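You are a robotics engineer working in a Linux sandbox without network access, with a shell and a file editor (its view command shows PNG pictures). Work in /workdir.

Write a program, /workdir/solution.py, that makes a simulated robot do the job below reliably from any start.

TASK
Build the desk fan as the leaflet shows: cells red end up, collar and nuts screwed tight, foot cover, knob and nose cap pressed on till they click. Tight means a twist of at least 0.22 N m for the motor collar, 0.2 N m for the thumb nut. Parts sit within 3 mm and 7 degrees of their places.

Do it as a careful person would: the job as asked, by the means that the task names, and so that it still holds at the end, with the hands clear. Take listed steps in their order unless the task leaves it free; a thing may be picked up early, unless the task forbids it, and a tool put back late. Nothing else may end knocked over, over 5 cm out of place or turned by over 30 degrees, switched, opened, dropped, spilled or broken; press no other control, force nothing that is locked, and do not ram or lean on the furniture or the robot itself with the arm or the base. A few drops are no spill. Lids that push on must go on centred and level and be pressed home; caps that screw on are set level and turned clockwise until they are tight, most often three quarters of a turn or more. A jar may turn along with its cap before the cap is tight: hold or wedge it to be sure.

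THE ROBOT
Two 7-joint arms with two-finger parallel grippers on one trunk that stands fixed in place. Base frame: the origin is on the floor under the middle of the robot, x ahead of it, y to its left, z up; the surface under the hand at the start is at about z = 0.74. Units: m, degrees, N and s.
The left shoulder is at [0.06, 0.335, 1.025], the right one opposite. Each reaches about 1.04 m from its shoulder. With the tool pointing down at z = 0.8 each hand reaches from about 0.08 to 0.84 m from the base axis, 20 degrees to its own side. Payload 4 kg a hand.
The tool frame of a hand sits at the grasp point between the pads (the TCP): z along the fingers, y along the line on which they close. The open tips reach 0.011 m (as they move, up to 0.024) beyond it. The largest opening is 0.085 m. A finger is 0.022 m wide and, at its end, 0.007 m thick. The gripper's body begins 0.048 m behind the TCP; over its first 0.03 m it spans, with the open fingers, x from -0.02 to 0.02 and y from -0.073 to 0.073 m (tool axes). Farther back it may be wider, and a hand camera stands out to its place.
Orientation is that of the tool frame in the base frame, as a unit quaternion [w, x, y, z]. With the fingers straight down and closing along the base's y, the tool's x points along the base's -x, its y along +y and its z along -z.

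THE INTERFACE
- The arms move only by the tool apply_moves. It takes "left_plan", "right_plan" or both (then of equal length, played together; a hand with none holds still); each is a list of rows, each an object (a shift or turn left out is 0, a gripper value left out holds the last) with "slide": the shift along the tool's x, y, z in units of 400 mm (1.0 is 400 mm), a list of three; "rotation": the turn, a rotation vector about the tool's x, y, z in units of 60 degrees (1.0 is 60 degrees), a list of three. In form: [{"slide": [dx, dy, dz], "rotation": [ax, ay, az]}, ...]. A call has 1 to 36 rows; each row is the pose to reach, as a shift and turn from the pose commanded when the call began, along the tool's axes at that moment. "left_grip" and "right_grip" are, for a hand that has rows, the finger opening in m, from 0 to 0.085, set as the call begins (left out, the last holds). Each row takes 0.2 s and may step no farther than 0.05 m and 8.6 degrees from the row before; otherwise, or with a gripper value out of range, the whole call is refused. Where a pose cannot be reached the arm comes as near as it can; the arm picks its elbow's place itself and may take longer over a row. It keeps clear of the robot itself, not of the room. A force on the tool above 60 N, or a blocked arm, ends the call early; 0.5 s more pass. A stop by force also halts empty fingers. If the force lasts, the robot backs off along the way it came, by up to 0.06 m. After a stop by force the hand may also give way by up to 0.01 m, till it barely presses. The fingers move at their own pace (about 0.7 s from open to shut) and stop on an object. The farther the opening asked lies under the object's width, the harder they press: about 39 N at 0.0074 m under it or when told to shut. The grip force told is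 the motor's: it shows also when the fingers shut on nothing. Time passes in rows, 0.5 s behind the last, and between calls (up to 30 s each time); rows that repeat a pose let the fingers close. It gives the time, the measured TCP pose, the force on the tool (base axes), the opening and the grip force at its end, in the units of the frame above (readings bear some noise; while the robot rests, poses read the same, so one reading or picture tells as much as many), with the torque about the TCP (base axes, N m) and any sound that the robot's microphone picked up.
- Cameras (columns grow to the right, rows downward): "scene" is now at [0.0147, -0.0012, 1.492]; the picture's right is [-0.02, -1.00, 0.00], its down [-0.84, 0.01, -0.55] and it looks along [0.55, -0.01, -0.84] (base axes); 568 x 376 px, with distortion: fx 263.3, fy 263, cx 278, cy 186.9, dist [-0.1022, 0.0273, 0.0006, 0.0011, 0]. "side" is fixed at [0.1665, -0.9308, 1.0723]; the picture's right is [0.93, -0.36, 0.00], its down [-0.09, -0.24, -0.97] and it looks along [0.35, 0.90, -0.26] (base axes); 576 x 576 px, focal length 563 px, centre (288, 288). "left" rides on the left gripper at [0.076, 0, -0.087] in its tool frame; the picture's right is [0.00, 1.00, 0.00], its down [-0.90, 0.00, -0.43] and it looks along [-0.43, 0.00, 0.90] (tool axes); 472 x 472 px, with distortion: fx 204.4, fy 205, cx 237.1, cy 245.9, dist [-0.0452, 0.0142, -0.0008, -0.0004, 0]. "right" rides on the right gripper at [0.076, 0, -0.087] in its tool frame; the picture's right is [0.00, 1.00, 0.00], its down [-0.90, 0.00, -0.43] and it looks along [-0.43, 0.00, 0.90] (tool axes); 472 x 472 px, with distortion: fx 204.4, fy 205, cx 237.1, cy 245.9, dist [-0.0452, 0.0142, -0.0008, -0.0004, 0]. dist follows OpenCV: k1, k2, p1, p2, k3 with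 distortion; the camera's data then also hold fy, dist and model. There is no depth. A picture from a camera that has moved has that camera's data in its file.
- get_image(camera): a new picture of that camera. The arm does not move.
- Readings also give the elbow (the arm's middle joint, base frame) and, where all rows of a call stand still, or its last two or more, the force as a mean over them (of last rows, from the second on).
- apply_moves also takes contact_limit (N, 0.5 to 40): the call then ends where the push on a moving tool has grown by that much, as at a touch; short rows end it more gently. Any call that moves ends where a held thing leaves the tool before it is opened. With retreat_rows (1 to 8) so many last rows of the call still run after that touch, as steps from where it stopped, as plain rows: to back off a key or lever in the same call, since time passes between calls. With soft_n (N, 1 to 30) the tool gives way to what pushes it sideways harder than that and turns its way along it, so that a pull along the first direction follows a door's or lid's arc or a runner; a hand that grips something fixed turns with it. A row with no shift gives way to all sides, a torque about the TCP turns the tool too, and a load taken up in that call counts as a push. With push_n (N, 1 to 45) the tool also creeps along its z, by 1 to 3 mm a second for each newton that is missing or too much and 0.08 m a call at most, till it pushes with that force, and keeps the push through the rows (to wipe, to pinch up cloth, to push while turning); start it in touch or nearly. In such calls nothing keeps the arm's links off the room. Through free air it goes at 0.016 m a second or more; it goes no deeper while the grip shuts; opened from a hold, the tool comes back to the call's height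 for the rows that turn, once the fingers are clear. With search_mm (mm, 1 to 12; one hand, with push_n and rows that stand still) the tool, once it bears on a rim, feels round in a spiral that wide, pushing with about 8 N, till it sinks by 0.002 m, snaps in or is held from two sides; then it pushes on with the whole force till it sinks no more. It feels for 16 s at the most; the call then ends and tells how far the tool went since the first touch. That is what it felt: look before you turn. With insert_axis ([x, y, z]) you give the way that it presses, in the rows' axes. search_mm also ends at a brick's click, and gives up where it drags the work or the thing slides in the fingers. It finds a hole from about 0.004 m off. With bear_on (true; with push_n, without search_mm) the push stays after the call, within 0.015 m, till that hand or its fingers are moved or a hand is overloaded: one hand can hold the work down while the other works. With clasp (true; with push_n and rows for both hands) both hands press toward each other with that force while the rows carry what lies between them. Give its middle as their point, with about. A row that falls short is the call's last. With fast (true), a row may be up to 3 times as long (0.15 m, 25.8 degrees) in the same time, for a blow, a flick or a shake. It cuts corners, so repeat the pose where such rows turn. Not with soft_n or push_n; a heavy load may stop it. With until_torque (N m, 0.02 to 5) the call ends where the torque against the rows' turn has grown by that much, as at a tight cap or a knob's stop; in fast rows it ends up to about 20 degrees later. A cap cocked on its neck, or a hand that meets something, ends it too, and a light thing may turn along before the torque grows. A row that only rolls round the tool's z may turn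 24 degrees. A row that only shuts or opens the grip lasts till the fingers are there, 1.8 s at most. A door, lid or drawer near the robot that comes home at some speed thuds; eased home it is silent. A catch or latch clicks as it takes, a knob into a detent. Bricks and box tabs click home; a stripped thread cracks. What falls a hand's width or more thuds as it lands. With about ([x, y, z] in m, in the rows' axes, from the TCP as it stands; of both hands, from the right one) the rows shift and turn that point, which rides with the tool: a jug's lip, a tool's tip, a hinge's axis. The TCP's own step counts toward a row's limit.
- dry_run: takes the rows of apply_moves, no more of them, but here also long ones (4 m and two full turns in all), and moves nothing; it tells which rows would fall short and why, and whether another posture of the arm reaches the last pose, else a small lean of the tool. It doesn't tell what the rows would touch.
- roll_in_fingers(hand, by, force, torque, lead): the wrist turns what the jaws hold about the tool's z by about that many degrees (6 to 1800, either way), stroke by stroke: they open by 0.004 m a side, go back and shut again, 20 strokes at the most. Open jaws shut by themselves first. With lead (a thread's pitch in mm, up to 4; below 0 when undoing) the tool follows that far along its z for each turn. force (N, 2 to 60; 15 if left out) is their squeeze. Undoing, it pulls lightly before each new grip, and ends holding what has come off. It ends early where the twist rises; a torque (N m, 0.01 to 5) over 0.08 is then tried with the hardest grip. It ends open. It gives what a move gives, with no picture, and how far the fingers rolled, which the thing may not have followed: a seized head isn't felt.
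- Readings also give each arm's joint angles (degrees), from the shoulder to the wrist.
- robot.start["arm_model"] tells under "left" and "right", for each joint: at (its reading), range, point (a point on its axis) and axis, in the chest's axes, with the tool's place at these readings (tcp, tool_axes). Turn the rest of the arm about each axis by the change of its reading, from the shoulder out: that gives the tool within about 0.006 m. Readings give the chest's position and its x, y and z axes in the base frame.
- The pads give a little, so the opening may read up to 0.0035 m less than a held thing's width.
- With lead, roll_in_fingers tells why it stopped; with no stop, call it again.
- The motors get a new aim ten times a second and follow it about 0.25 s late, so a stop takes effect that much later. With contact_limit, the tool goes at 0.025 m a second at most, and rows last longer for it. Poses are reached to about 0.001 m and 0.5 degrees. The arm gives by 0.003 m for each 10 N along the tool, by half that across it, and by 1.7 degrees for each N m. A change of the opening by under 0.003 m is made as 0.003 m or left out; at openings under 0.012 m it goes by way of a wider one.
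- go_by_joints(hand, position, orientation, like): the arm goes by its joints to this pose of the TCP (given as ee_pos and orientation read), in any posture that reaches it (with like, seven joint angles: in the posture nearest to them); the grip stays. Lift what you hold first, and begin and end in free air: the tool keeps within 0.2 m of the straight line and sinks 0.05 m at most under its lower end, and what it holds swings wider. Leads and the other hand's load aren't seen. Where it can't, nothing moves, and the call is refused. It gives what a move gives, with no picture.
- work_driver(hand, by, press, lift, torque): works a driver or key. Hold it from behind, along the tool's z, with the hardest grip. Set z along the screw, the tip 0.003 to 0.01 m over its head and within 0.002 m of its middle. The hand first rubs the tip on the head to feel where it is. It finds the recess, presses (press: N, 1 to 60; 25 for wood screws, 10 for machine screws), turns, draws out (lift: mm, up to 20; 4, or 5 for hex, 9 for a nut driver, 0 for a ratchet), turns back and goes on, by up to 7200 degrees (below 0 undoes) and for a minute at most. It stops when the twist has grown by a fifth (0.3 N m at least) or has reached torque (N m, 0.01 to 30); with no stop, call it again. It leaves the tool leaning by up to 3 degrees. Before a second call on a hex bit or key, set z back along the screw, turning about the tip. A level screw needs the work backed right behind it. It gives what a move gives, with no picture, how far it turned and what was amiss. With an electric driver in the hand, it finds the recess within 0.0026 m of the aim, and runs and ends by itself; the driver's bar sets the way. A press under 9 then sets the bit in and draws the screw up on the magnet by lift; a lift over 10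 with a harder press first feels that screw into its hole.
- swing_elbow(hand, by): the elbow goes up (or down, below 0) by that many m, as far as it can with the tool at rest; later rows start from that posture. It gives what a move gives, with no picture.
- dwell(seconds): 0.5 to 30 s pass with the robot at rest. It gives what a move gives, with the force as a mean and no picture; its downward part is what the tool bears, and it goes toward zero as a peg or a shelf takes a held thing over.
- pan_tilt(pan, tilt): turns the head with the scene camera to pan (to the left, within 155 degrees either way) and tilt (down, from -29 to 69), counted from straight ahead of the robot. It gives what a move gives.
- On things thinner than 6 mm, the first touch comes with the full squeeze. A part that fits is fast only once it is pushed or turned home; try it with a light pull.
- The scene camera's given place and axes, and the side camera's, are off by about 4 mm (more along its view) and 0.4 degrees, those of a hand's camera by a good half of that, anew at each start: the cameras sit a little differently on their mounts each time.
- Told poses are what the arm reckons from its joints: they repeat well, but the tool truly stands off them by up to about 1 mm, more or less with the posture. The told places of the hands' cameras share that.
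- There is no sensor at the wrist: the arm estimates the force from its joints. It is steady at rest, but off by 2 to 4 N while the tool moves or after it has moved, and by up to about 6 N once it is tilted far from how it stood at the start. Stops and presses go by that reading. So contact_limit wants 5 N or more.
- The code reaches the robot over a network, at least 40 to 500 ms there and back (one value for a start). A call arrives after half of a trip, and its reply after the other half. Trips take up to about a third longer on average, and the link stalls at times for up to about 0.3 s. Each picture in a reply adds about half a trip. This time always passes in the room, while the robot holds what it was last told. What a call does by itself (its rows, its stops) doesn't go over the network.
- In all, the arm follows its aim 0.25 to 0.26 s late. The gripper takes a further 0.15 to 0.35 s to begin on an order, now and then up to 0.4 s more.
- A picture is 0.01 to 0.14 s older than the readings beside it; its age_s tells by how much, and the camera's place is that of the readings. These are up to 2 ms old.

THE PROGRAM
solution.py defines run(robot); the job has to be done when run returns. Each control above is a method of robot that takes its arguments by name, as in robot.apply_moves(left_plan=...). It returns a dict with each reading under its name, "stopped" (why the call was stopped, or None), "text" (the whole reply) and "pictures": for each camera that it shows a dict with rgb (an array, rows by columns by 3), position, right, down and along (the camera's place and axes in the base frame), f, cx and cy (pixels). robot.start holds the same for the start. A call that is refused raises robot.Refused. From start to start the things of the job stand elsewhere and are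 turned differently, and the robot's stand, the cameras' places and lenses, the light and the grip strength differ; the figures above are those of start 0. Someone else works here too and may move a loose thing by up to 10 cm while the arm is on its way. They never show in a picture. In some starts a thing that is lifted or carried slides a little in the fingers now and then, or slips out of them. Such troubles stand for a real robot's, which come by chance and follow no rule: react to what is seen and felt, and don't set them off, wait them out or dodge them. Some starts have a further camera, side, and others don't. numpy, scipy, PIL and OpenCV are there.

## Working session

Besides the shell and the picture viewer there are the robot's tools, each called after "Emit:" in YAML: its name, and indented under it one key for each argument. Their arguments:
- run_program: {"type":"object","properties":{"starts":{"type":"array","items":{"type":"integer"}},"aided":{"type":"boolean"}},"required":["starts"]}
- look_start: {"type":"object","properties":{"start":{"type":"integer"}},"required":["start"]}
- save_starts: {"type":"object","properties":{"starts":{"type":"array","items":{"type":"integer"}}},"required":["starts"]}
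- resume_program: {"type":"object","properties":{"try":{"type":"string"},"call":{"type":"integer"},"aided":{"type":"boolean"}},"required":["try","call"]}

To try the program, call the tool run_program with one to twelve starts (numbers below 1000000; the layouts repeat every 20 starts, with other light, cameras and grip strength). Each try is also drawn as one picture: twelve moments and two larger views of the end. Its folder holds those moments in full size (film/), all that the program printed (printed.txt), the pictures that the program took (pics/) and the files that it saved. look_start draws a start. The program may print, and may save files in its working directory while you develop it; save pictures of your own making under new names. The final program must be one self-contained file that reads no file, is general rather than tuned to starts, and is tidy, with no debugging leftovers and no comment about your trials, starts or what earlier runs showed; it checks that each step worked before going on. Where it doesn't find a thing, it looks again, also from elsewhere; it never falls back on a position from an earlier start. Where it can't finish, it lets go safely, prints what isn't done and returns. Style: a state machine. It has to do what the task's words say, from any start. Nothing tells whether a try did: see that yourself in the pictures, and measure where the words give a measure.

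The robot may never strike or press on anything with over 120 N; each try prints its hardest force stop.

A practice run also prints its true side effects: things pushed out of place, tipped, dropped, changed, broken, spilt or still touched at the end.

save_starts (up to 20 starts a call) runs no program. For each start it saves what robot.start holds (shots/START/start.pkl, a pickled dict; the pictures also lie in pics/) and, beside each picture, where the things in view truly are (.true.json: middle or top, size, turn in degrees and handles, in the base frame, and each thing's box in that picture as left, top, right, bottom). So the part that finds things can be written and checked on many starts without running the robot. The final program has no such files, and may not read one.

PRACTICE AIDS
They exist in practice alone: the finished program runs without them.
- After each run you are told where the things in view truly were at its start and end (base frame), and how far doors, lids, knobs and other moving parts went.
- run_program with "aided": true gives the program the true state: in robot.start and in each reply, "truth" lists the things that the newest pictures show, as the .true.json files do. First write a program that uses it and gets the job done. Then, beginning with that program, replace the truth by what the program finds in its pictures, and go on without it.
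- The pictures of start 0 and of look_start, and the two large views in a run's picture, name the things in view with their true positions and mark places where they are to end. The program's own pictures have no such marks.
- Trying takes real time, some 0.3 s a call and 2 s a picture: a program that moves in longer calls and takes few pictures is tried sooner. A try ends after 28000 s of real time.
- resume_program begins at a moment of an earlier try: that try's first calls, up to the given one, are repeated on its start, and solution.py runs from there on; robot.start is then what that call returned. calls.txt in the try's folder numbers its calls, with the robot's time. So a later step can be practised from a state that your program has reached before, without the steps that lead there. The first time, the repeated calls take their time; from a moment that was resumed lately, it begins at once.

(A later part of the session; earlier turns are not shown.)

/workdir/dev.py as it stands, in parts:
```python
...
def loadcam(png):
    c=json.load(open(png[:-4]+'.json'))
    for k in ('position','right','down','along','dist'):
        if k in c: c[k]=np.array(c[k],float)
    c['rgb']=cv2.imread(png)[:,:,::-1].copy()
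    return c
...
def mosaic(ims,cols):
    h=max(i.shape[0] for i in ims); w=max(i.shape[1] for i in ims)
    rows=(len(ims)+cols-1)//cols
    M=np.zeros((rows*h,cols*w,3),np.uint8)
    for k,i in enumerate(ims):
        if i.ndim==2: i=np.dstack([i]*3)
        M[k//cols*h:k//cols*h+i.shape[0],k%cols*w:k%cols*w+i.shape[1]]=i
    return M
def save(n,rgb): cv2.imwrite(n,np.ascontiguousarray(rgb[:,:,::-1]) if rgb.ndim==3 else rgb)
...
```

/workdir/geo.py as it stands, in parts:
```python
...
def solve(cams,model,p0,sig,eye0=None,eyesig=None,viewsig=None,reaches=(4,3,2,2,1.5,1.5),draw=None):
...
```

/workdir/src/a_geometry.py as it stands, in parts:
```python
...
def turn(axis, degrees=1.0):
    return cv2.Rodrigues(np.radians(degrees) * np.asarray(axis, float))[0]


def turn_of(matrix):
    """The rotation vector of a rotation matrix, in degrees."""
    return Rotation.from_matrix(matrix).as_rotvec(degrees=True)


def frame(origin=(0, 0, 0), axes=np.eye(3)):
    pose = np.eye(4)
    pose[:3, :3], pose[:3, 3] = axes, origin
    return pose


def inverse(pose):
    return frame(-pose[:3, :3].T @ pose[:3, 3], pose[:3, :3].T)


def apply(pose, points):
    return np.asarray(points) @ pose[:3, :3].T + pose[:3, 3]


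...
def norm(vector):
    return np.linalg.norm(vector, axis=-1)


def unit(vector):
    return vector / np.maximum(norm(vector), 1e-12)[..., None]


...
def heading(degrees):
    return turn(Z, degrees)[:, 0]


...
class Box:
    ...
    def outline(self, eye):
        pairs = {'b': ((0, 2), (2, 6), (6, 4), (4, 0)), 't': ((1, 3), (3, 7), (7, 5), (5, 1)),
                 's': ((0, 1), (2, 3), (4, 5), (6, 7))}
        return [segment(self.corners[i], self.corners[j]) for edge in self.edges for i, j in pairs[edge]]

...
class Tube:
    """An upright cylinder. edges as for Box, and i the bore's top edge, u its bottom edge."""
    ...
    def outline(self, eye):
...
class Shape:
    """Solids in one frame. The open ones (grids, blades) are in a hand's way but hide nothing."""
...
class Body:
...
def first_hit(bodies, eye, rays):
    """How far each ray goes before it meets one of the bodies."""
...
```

View /workdir/v/a.png

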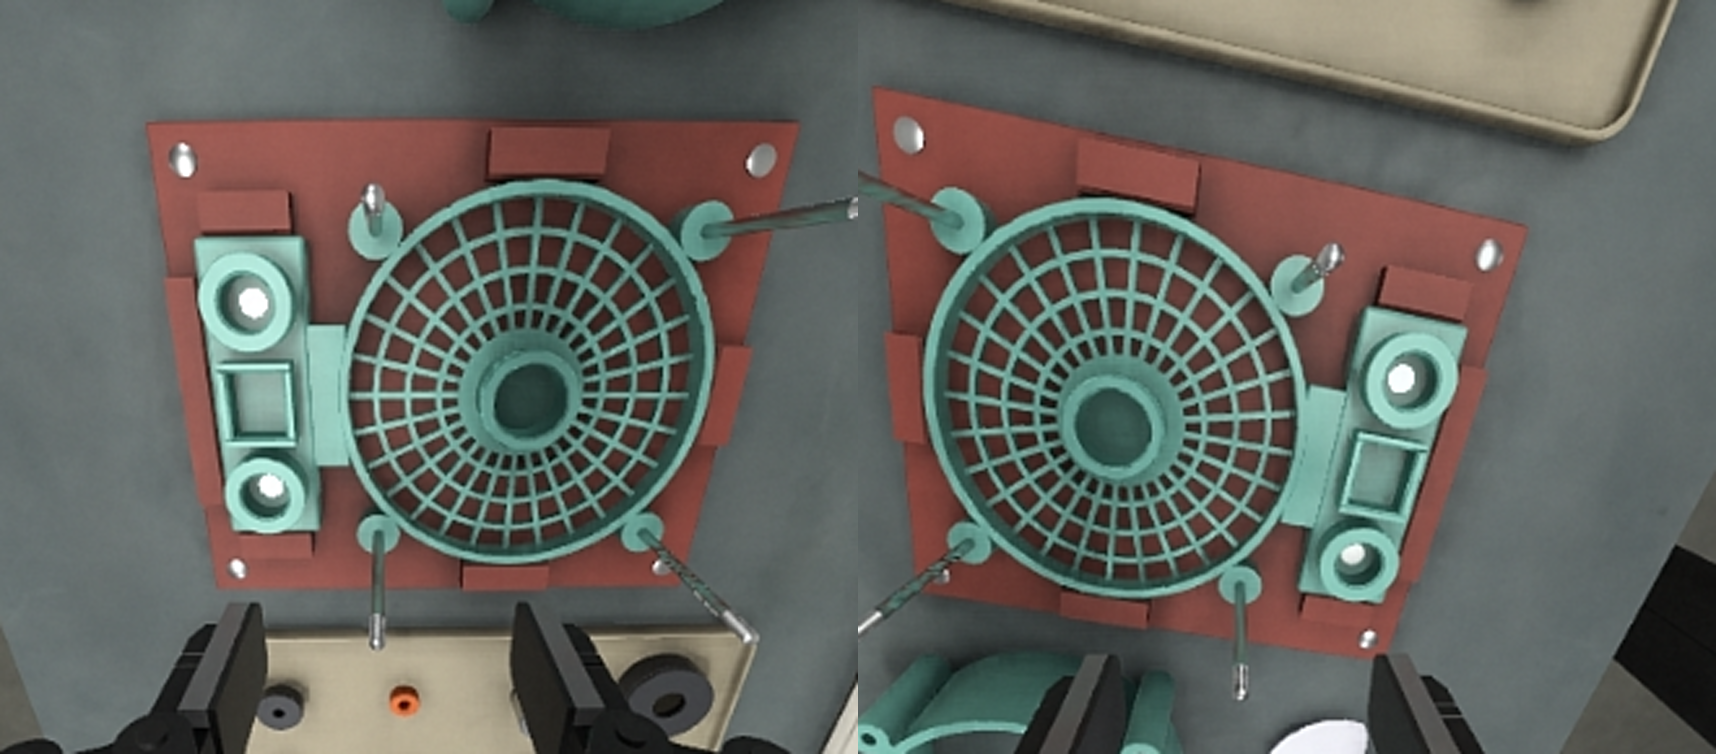

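```bash
cd /workdir; cat > src/b_shapes.py <<'E'


# ---------------------------------------------------------------- the things on the bench

CORNERS = [(-59.7, 59.7), (59.7, 59.7), (59.7, -59.7), (-59.7, -59.7)]
FOOT_X = -105

# The base's and the jig's origin is on the table under the fan's axis.
BASE = Shape(
    Tube((5, 17), 75, 71, 'teal', 'ti'), Tube((5, 25), 18.75, 14.5, 'teal', 'ti'), Tube((5, 10), 26, 0, 'teal'),
    Box((-125, -85), (-58, 58), (5, 17), 'teal', 't'), Box((-85, -73), (-25, 25), (5, 17), 'teal'),
    Box((FOOT_X - 13.6, FOOT_X + 13.6), (-15.6, 15.6), (17, 29), 'teal', 't'),
    *[Tube((17, 31), 16, 9.5, 'teal', 't', at=(FOOT_X, y)) for y in (-36, 36)],
    *[Tube((5, 17), 9.5, 0, 'teal', 't', at=at) for at in CORNERS],
    *[Tube((17, 97), 2.5, at=at) for at in CORNERS],
    open_solids=[Tube((8, 10), 71, 26)])
JIG = Shape(
    Box((-140, 92), (-95, 95), (0, 5), 'red', 't'),
    Box((-138, -126), (-45, 45), (5, 16), 'red'), Box((76, 90), (-19, 19), (5, 16), 'red'),
    *[Box(x, (side * y[0], side * y[1]), (5, 16), 'red')
      for x, y in (((-120, -90), (59, 71)), ((-19, 19), (76, 90))) for side in (-1, 1)])
TRAY_FLOOR = 4 * MM
TRAY_HALF = np.array([149, 145]) * MM
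TRAY = Shape(*[Box((side * 146, side * 149), (-145, 145), (0, 10), 'tray') for side in (-1, 1)],
             *[Box((-149, 149), (side * 142, side * 145), (0, 10), 'tray') for side in (-1, 1)])
TRAY_OUTLINE = Shape(Box((-149, 149), (-145, 145), (0, 9), 'tray', 't'))
CELL_HOLDER = Shape(Tube((0, 18), 12, 9.5, 'tray'))


@dataclass
class Grip:
    """A way to take a part: the pads close across width at centre and reach depth beyond it, if they can."""
    centre: tuple
    width: float
    depth: tuple            # the least and the best
    across: tuple = None    # the closing direction; any across the part's axis if None
    fits: bool = True       # whether the part may go into its seat in this grip

    def __post_init__(self):
        self.centre, self.width, self.depth = np.array(self.centre) * MM, self.width * MM, np.array(self.depth) * MM


@dataclass(eq=False)
class Kind:
    """A part's origin is the middle of its underside, its z is up when it is in its seat."""
    name: str
    shape: Shape
    grips: list
    seats: list         # in the base's frame
    entry: float        # this far above the seat the part meets the seat's rim or pin
    joint: str = 'slide'
    symmetry: int = 0   # the part looks alike after a turn of so many degrees; 0 for any turn
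    mark: int = 0       # the solid by whose colour it is searched for
    reversible: bool = False

    def __post_init__(self):
        self.seats, self.entry = np.array(self.seats) * MM, self.entry * MM


def lugs(height, colour, edges):
    return [Tube((0, height), 9, 3.15, colour, edges, at=at) for at in CORNERS]


MOTOR = Kind('motor', Shape(Tube((22, 26), 5, 0, 'brass', 'ts'), Tube((0, 22), 14, 0, None, 'tsb'),
                            Tube((26, 56), 2.4, 0, None, 's')),
             [Grip((0, 0, 18), 28, (1, 9))], [(0, 0, 10)], 15)
COLLAR = Kind('motor collar', Shape(Tube((11, 14), 24, 8.6, 'dark', 'tis'), Tube((0, 11), 24, 19.5, 'dark', 'sbu')),
              [Grip((0, 0, 8), 48, (0, 6))], [(0, 0, 19.5)], 3, 'screw')
SWITCH = Kind('speed switch', Shape(Box((-10, 10), (-12, 12), (0, 56), 'dark', 'tsb'), Tube((56, 80), 2.3, 0, None, 's')),
              [Grip((0, 0, 42), 20, (2, 12), X), Grip((0, 0, 42), 24, (2, 12), Y)], [(FOOT_X, 0, 18)], 11, symmetry=180)
CELL = Kind('cell', Shape(Tube((0, 64), 9, 0, 'blue', 'tsb'), Tube((64, 64.7), 7.5, 4, 'red', 't')),
            [Grip((0, 0, 48), 18, (2, 12))], [(FOOT_X, 36, 18), (FOOT_X, -36, 18)], 13)
COVER = Kind('foot cover', Shape(Box((-20, 20), (-58, 58), (0, 69), 'white', 'tsb'), Tube((68, 69.1), 5, 3.5, 'white', 'i')),
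             [Grip((0, 0, 57), 40, (2, 14), X)]
             + [Grip((0, y, z), 40, (2, 14), X, False) for y in (-46, 46) for z in (12, 57)]
             + [Grip((x, y, 34.5), 69, (2, 10), Z, False) for x in (-14, 14) for y in (-52, 52)],
             [(FOOT_X, 0, 17)], 14, 'click', symmetry=180)
KNOB = Kind('speed knob', Shape(Tube((8, 13), 11, 0, 'teal', 'ts'), Tube((0, 8), 11, 2.6, 'teal', 'sbu')),
            [Grip((0, 0, 7), 22, (1, 5))], [(FOOT_X, 0, 88)], 10, 'click')
ROTOR = Kind('rotor', Shape(Tube((0, 21), 14, 2.7, 'white', 'ti'), open_solids=[Tube((0, 13), 62, 14, 'white')]),
             [Grip((0, 0, 18), 28, (0, 4))], [(0, 0, 36)], 30)
CAP = Kind('nose cap', Shape(Tube((0, 7.5), 12, 2.6, 'dark', 'sbu'), Tube((7.5, 10.5), 10.5, 0, 'dark'),
                             Tube((10.5, 13), 6.5, 0, 'dark')),
           [Grip((0, 0, 5), 24, (0, 4))], [(0, 0, 58)], 8, 'click')
DRUM = Kind('drum', Shape(Tube((0, 56), 75, 70, 'teal', 'tib'), *lugs(56, 'teal', 'tis')),
            [Grip((*72.5 * heading(a)[:2], 46), 5, (2, 12), heading(a))
             for side in range(0, 360, 90) for a in (side, side - 15, side + 15)],
            [(0, 0, 17)], 80, symmetry=90, reversible=True)
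GUARD = Kind('front guard', Shape(Tube((3, 14), 18, 0, 'teal', 't'), Tube((0, 3), 75, 70, 'white', 'ti'),
                                  *lugs(3, 'white', 'ti'), open_solids=[Tube((0, 3), 70)]),
             [Grip((0, 0, 9), 36, (0, 5))], [(0, 0, 73)], 24, symmetry=90)
BUSH = Kind('bush', Shape(Tube((0, 7.2), 8, 2.9, 'orange', 'tsbiu')),
            [Grip((0, 0, 4), 16, (0, 3))], [(*at, 76) for at in CORNERS], 21, reversible=True)
NUT = Kind('thumb nut', Shape(Tube((0, 12), 12.5, 2.8, 'dark', 'tsbiu')),
           [Grip((0, 0, 8), 25, (0, 5))], [(*at, 84) for at in CORNERS], 13, 'screw')

LEAFLET_ORDER = [MOTOR, COLLAR, SWITCH, CELL, COVER, KNOB, ROTOR, CAP, DRUM, GUARD, BUSH, NUT]


# ---------------------------------------------------------------- the hand

PAD_HALF = 11 * MM
CAMERA = np.array([76, 0, -87]) * MM


def fingertip(opening):
    """How far the fingertips reach beyond the TCP: they swing on links as they close."""
    return 0.011 + (np.sqrt(0.0573 ** 2 - (opening / 2 - 0.0046) ** 2) - 0.043) * 0.915


def finger_boxes(opening, tip):
    half, tip = opening / 2 / MM, tip / MM
    finger = [((-11, 11), (half, half + 7), (tip - 38, tip)),
              ((-11, 11), (half, half + 13.5), (tip - 45, tip - 7)),
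              ((-19, 19), (half - 3, half + 34), (tip - 55, tip - 40)),
              ((-19, 19), (half - 8, min(76, half + 47)), (tip - 70, tip - 55))]
    return [Box(x, (side * y[0], side * y[1]), z) for x, y, z in finger for side in (-1, 1)]


PALM = [Box((-20, 20), (-76, 76), (-100, -55)), Box((-20, 20), (-25, 25), (-55, -47))]
WRIST = [Box((-56, 40), (-40, 40), (-200, -80)), Box((40, 99), (-14, 14), (-120, -84)),
         Box((33, 82), (-46, 46), (-167, -138)), Box((-48, 48), (-48, 48), (-360, -200))]
E
cat > src/c_vision.py <<'E'


# ---------------------------------------------------------------- pictures

# For each colour the mean and the spread of log(red/green), log(blue/green) and log(brightness),
# all counted from the table top's.
COLOURS = {
    'table': [((0, 0, -0.1), (0.028, 0.03, 0.3))],
    'tray': [((0.135, -0.155, 0.15), (0.03, 0.04, 0.4))],
    'dark': [((0.08, 0.01, -0.6), (0.035, 0.055, 0.24)), ((0.08, -0.04, -1.1), (0.07, 0.1, 0.35)),
             ((-0.3, -0.35, -0.65), (0.1, 0.1, 0.35))],
    'white': [((0.06, 0.04, 0.5), (0.04, 0.045, 0.3))],
    'teal': [((-0.32, -0.08, 0), (0.1, 0.05, 0.6))],
    'orange': [((0.68, -0.5, -0.1), (0.16, 0.14, 0.5))],
    'red': [((0.68, 0, -0.2), (0.2, 0.11, 0.45))],
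    'blue': [((-0.35, 0.42, -0.5), (0.12, 0.12, 0.45))],
    'brass': [((0.28, -0.68, -0.2), (0.09, 0.2, 0.6))],
}
OTHER_COLOUR = 2.0


def tones(rgb):
    smooth = cv2.GaussianBlur(rgb, (0, 0), 0.8) + 4
    red, green, blue = np.log(smooth).transpose(2, 0, 1)
    return np.dstack([red - green, blue - green, np.log(smooth.mean(axis=2))])


class Camera:
    """One camera's lens, and what is learnt about it: how it really sits and how it shows the table top."""

    def __init__(self, picture):
        self.matrix = np.array([[picture['f'], 0, picture['cx']], [0, picture.get('fy', picture['f']), picture['cy']], [0, 0, 1]])
        self.distortion = np.array(picture.get('dist', np.zeros(5)), float)
        self.height, self.width = picture['rgb'].shape[:2]
        pixels = np.stack(np.meshgrid(np.arange(self.width), np.arange(self.height)), -1).astype(float)
        flat = cv2.undistortPointsIter(pixels.reshape(-1, 1, 2), self.matrix, self.distortion, None, None, (3, 20, 1e-6))
        self.rays = unit(np.dstack([flat.reshape(pixels.shape), np.ones(pixels.shape[:2])]))
        self.mount_error = np.eye(4)
        self.table_tone = np.array([-0.05, 0.01, np.log(120)])


class View:
    """A picture. Its methods take and give points in the base frame."""

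    def __init__(self, camera, picture, fingers=None):
        self.camera, self.fingers = camera, fingers
        self.rgb = picture['rgb'].astype(np.float32)
        u, _, v = np.linalg.svd(np.array([picture['right'], picture['down'], picture['along']]).T)
        self.told = frame(picture['position'], u @ v)
        self.tones = tones(self.rgb)
        self.shares = None

    @property
    def pose(self):
        return self.told @ self.camera.mount_error

    @property
    def eye(self):
        return self.pose[:3, 3]

    def project(self, points):
        local = apply(inverse(self.pose), np.reshape(points, (-1, 3)))
        x, y = np.clip(local[:, :2] / np.maximum(local[:, 2:], 1e-3), -2, 2).T
        k1, k2, p1, p2, k3 = self.camera.distortion
        r = x * x + y * y
        scale = 1 + r * (k1 + r * (k2 + r * k3))
        bent = np.column_stack([x * scale + 2 * p1 * x * y + p2 * (r + 2 * x * x),
                                y * scale + 2 * p2 * x * y + p1 * (r + 2 * y * y)])
        return bent * np.diag(self.camera.matrix)[:2] + self.camera.matrix[:2, 2]

    def rays(self, rows, columns):
        return self.camera.rays[rows, columns].reshape(-1, 3) @ self.pose[:3, :3].T

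    def shows(self, points, bodies=(), slack=0.5 * MM):
        """Which points lie in the picture with neither the fingers nor one of the bodies before them."""
        pixels, offsets = self.project(points), np.reshape(points, (-1, 3)) - self.eye
        inside = np.all((pixels > 6) & (pixels < [self.camera.width - 6, self.camera.height - 6]), axis=1)
        return inside & (first_hit(self.blockers(bodies), self.eye, unit(offsets)) > norm(offsets) - slack)

    def blockers(self, bodies):
        return [*bodies, self.fingers] if self.fingers else bodies

    def share(self, colour):
        """For each pixel the chance that it shows this colour."""
        if self.shares is None:
            tone = self.tones - self.camera.table_tone.astype(np.float32)
            likely = {name: sum(np.exp(-0.5 * np.sum(((tone - np.float32(mean)) / np.float32(spread)) ** 2, axis=2))
                                / np.float32(np.prod(spread)) for mean, spread in modes)
                      for name, modes in COLOURS.items()}
            total = sum(likely.values()) + OTHER_COLOUR
            self.shares = {name: value / total for name, value in likely.items()}
        return self.shares[colour]

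    def sample(self, image, points):
        pixels = self.project(points).astype(np.float32).reshape(*np.shape(points)[:2], 2)
        return cv2.remap(image, pixels[..., 0], pixels[..., 1], cv2.INTER_LINEAR)

    def find_edges(self, pixels, normals, reach):
        """How far along each normal the nearest edge lies, in pixels, and how clear it is."""
        steps = np.arange(-reach - 2, reach + 2.01, 0.5)
        profiles = 0
        for aside in (-1, 0, 1):
            line = (pixels + aside * normals[:, ::-1] * (1, -1))[:, None] + steps[:, None] * normals[:, None]
            line = line.astype(np.float32)
            profiles = profiles + cv2.remap(self.rgb, line[..., 0], line[..., 1], cv2.INTER_CUBIC, None, cv2.BORDER_REPLICATE)
        slope = norm(gaussian_filter1d(profiles / 3, 1.0, axis=1, order=1)) * 2
        peaks = (slope >= np.roll(slope, 1, axis=1)) & (slope > np.roll(slope, -1, axis=1)) & (abs(steps) <= reach)
        merit = peaks * slope * np.exp(-0.5 * (steps / (0.6 * reach)) ** 2)
        best, rows = np.clip(merit.argmax(axis=1), 1, len(steps) - 2), np.arange(len(pixels))
        before, top, after = (slope[rows, best + k] for k in (-1, 0, 1))
        offsets = steps[best] + 0.25 * np.clip((before - after) / np.minimum(before - 2 * top + after, -1e-6), -1, 1)
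        return offsets, np.clip((top - 4) / 14, 0, 1) * peaks.any(axis=1)


# ---------------------------------------------------------------- fitting a shape's edges to pictures

EDGE_NOISE = 0.7    # pixels


def measure_edges(view, bodies, others, reach):
    """For the bodies' edge points that show: the point, the pixels it crosses per m, the offset and its weight."""
    points, tangents = [], []
    for body in bodies:
        eye = apply(inverse(body.pose), view.eye)
        lines = np.vstack([line for solid in body.shape.solids for line in solid.outline(eye)])
        points.append(apply(body.pose, lines[:, :3]))
        tangents.append(lines[:, 3:] @ body.pose[:3, :3].T)
    points, tangents = np.vstack(points), np.vstack(tangents)
    shown = view.shows(points, [*bodies, *others])
    points, tangents = points[shown], tangents[shown]
    if not len(points):
        return points, points, np.zeros(0), np.zeros(0)
    pixels = view.project(points)
    slopes = np.stack([view.project(points + 1e-5 * axis) - pixels for axis in (X, Y, Z)], axis=2) / 1e-5
    normals = unit(np.einsum('nij,nj->ni', slopes, tangents))[:, ::-1] * (1, -1)
    offsets, clearness = view.find_edges(pixels, normals, reach)
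    return points, np.einsum('ni,nij->nj', normals, slopes), offsets, clearness / (1 + (offsets / (0.25 * reach)) ** 2)


def motion_rows(points, gradients, pivot):
    """How the edges' offsets change with a shift (m) and a turn (degrees) along the pivot frame's axes."""
    moments = np.radians(np.cross(points - pivot[:3, 3], gradients))
    return np.hstack([gradients @ pivot[:3, :3], moments @ pivot[:3, :3]])


def motion(step):
    return frame(step[:3], turn(step[3:]))


def fit(bodies, views, others, freedom, reaches=(4, 3, 2, 2, 1.5), axes=np.eye(3), camera=None):
    """The motion that lays the bodies' edges, moved as one, on those in the views.

    freedom says how far they may be off, in mm and degrees along axes. With camera its mount is fitted too.
    """
    pivot = frame(bodies[0].middle, axes)
    spread = np.concatenate([np.multiply(freedom, [MM] * 3 + [1] * 3), [3 * MM] * 3 + [0.3] * 3])
    total, moved = np.zeros(12), np.eye(4)
    for reach in reaches:
        weight, pull = np.diag(spread ** -2), -total / spread ** 2
        for view in views:
            now = [Body(body.shape, moved @ body.pose) for body in bodies]
            points, gradients, offsets, trust = measure_edges(view, now, others, reach)
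            rows = np.hstack([motion_rows(points, gradients, pivot),
                              -motion_rows(points, gradients, view.pose) * (view.camera is camera)])
            weight += rows.T @ (rows * trust[:, None]) / EDGE_NOISE ** 2
            pull += rows.T @ (trust * offsets) / EDGE_NOISE ** 2
        step = np.linalg.solve(weight, pull)
        total += step
        moved = pivot @ motion(total[:6]) @ inverse(pivot)
        if camera:
            camera.mount_error = camera.mount_error @ motion(step[6:])
    return moved


def edge_support(bodies, views, others):
    """The share of the bodies' edge points that have an edge under them, and how many points show."""
    trust = np.concatenate([measure_edges(view, bodies, others, 2.5)[3] for view in views])
    return (trust.mean() if len(trust) else 0.0), len(trust)
E
cat > t1.py <<'E'
import glob,json,time
for f in sorted(glob.glob('src/[abc]_*.py')): exec(open(f).read())
import dev
np.set_printoptions(suppress=True,linewidth=170,precision=2)
def mkview(cam,f,w=0.06):
    p=dev.loadcam(f); v=View(cam,p)
    Rm=np.array([[0,1,0],[-0.902,0,-0.4317],[-0.4317,0,0.902]]).T
    tool=v.told@inverse(frame(CAMERA,Rm)); v.fingers=Body(Shape(*finger_boxes(w,fingertip(w)),*PALM),tool); return v
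if __name__=='__main__':
  ims=[]
  for s in (1,2,5,7,8,9):
    fs=sorted(glob.glob(f'runs/008_start{s}/pics/*_right.png'))
    cam=Camera(dev.loadcam(fs[0])); C=np.array(eval(open(f'runs/008_start{s}/printed.txt').readline()[2:].replace('[ ','[').replace('  ',' ').replace('  ',' ').replace(' ]',']').replace(' ',',').replace(',,',',')))
    vs=[mkview(cam,f) for f in fs[1:4]]; t=time.time()
    jig=Body(JIG,frame(C)); jig.pose=fit([jig],vs,[],(10,10,2,.1,.1,3),(20,12,8,5,3))@jig.pose
    base=Body(BASE,jig.pose.copy())
    base.pose=fit([base],vs,[jig],(3,3,3,.05,.05,1),(4,3,3,2,2,1.5,1.5),camera=cam)@base.pose
    print(s,C,jig.pose[:3,3]*1e3,base.pose[:3,3]*1e3,turn_of(base.pose[:3,:3]),cam.mount_error[:3,3]*1e3,turn_of(cam.mount_error[:3,:3]),edge_support([base],vs,[jig]),round(time.time()-t,2))
    print('   ',[ (fit([base],[v],[jig],(3,3,3,.05,.05,1),(2,1.5))@base.pose-base.pose)[:3,3]*1e3 for v in vs])
    v=vs[1]; g=np.stack(np.meshgrid(np.arange(-.2,.15,.004),np.arange(-.15,.15,.004)),-1); P=np.dstack([g+C[:2],g[...,:1]*0+.74]); T=v.sample(v.tones,P).reshape(-1,3); k=(abs(T[:,0]+.05)<.08)&(abs(T[:,1]-.01)<.09)&(T[:,2]>4); cam.table_tone=np.median(T[k],0); print('   ',cam.table_tone)
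    if s in (1,5,9):
      for f in (fs[2],fs[4],fs[11],fs[-6]):
        v=mkview(cam,f); pal={'table':(0,60,120),'tray':(120,120,0),'dark':(255,0,255),'white':(255,255,255),'teal':(0,255,200),'orange':(255,130,0),'red':(200,0,0),'blue':(0,0,255),'brass':(255,255,0)}
        im=sum(v.share(k)[...,None]*np.array(c) for k,c in pal.items()).astype(np.uint8)
        d=first_hit([v.fingers],v.eye,v.rays(slice(None),slice(None))).reshape(472,472)<9; im[d]//=3; ims.append(im[:400])
  dev.save('v/a.png',dev.mosaic(ims,4))
E
python t1.py
```

```text
1 [ 0.61 -0.09  0.74] [611.72 -88.67 739.36] [610.9  -89.   740.12] [-0.15 -0.3   0.17] [0.45 2.5  1.89] [-0.04 -0.09 -0.1 ] (np.float64(0.7551159363967822), 2857) 0.17
    [array([ 0.07, -0.07,  0.12]), array([-0.02,  0.06,  0.08]), array([ 0.11, -0.35,  0.21])]
    [ 0.   -0.05  4.82]
2 [ 0.51 -0.09  0.74] [510.47 -88.29 740.55] [510.57 -88.82 740.93] [ 0.08 -0.14 -0.03] [ 1.1  -0.9   0.04] [-0.01  0.05 -0.24] (np.float64(0.802767095826163), 2883) 0.17
    [array([-0.09, -0.01,  0.05]), array([0.05, 0.07, 0.01]), array([ 0.08, -0.05, -0.04])]
    [-0.08 -0.02  4.6 ]
5 [ 0.62 -0.04  0.74] [613.97 -38.8  736.91] [613.4  -39.31 736.93] [-0.06 -0.03 -0.09] [ 0.64 -2.29 -0.72] [-0.66 -0.3   0.33] (np.float64(0.34014749962211466), 2885) 0.18
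    [array([-0.16,  0.32, -0.09]), array([ 0.14, -0.15, -0.09]), array([-0.15, -0.43, -0.27])]
    [-0.05  0.04  4.68]
7 [ 0.66 -0.18  0.74] [ 661.09 -188.61  736.72] [ 659.55 -187.91  738.65] [0.09 0.04 0.67] [-1.62 -0.68  0.75] [ 0.19  0.33 -0.44] (np.float64(0.8195862784379029), 2888) 0.18
    [array([-0.11, -0.05,  0.03]), array([0.03, 0.12, 0.06]), array([ 0.1 , -0.04,  0.02])]
    [-0.08 -0.01  4.66]
8 [ 0.62 -0.14  0.74] [ 612.29 -140.17  740.61] [ 610.9  -139.26  741.33] [-0.02 -0.01  0.63] [0.35 1.17 1.41] [ 0.08 -0.04 -0.66] (np.float64(0.8271647984574722), 2882) 0.17
    [array([-0.03, -0.06, -0.04]), array([-0.03,  0.06,  0.08]), array([0.07, 0.02, 0.01])]
    [-0.05 -0.01  4.7 ]
9 [ 0.56 -0.18  0.74] [ 567.77 -183.04  727.32] [ 567.76 -183.6   726.87] [ 0.05 -0.04  0.04] [ 0.54 -1.92 -1.32] [-0.56 -0.12  0.13] (np.float64(0.2654255489636392), 2903) 0.18
    [array([ 0.07,  0.16, -0.16]), array([-0.01, -0.16, -0.  ]), array([-0.1 , -0.11, -0.14])]
    [-0.02 -0.01  4.64]
```

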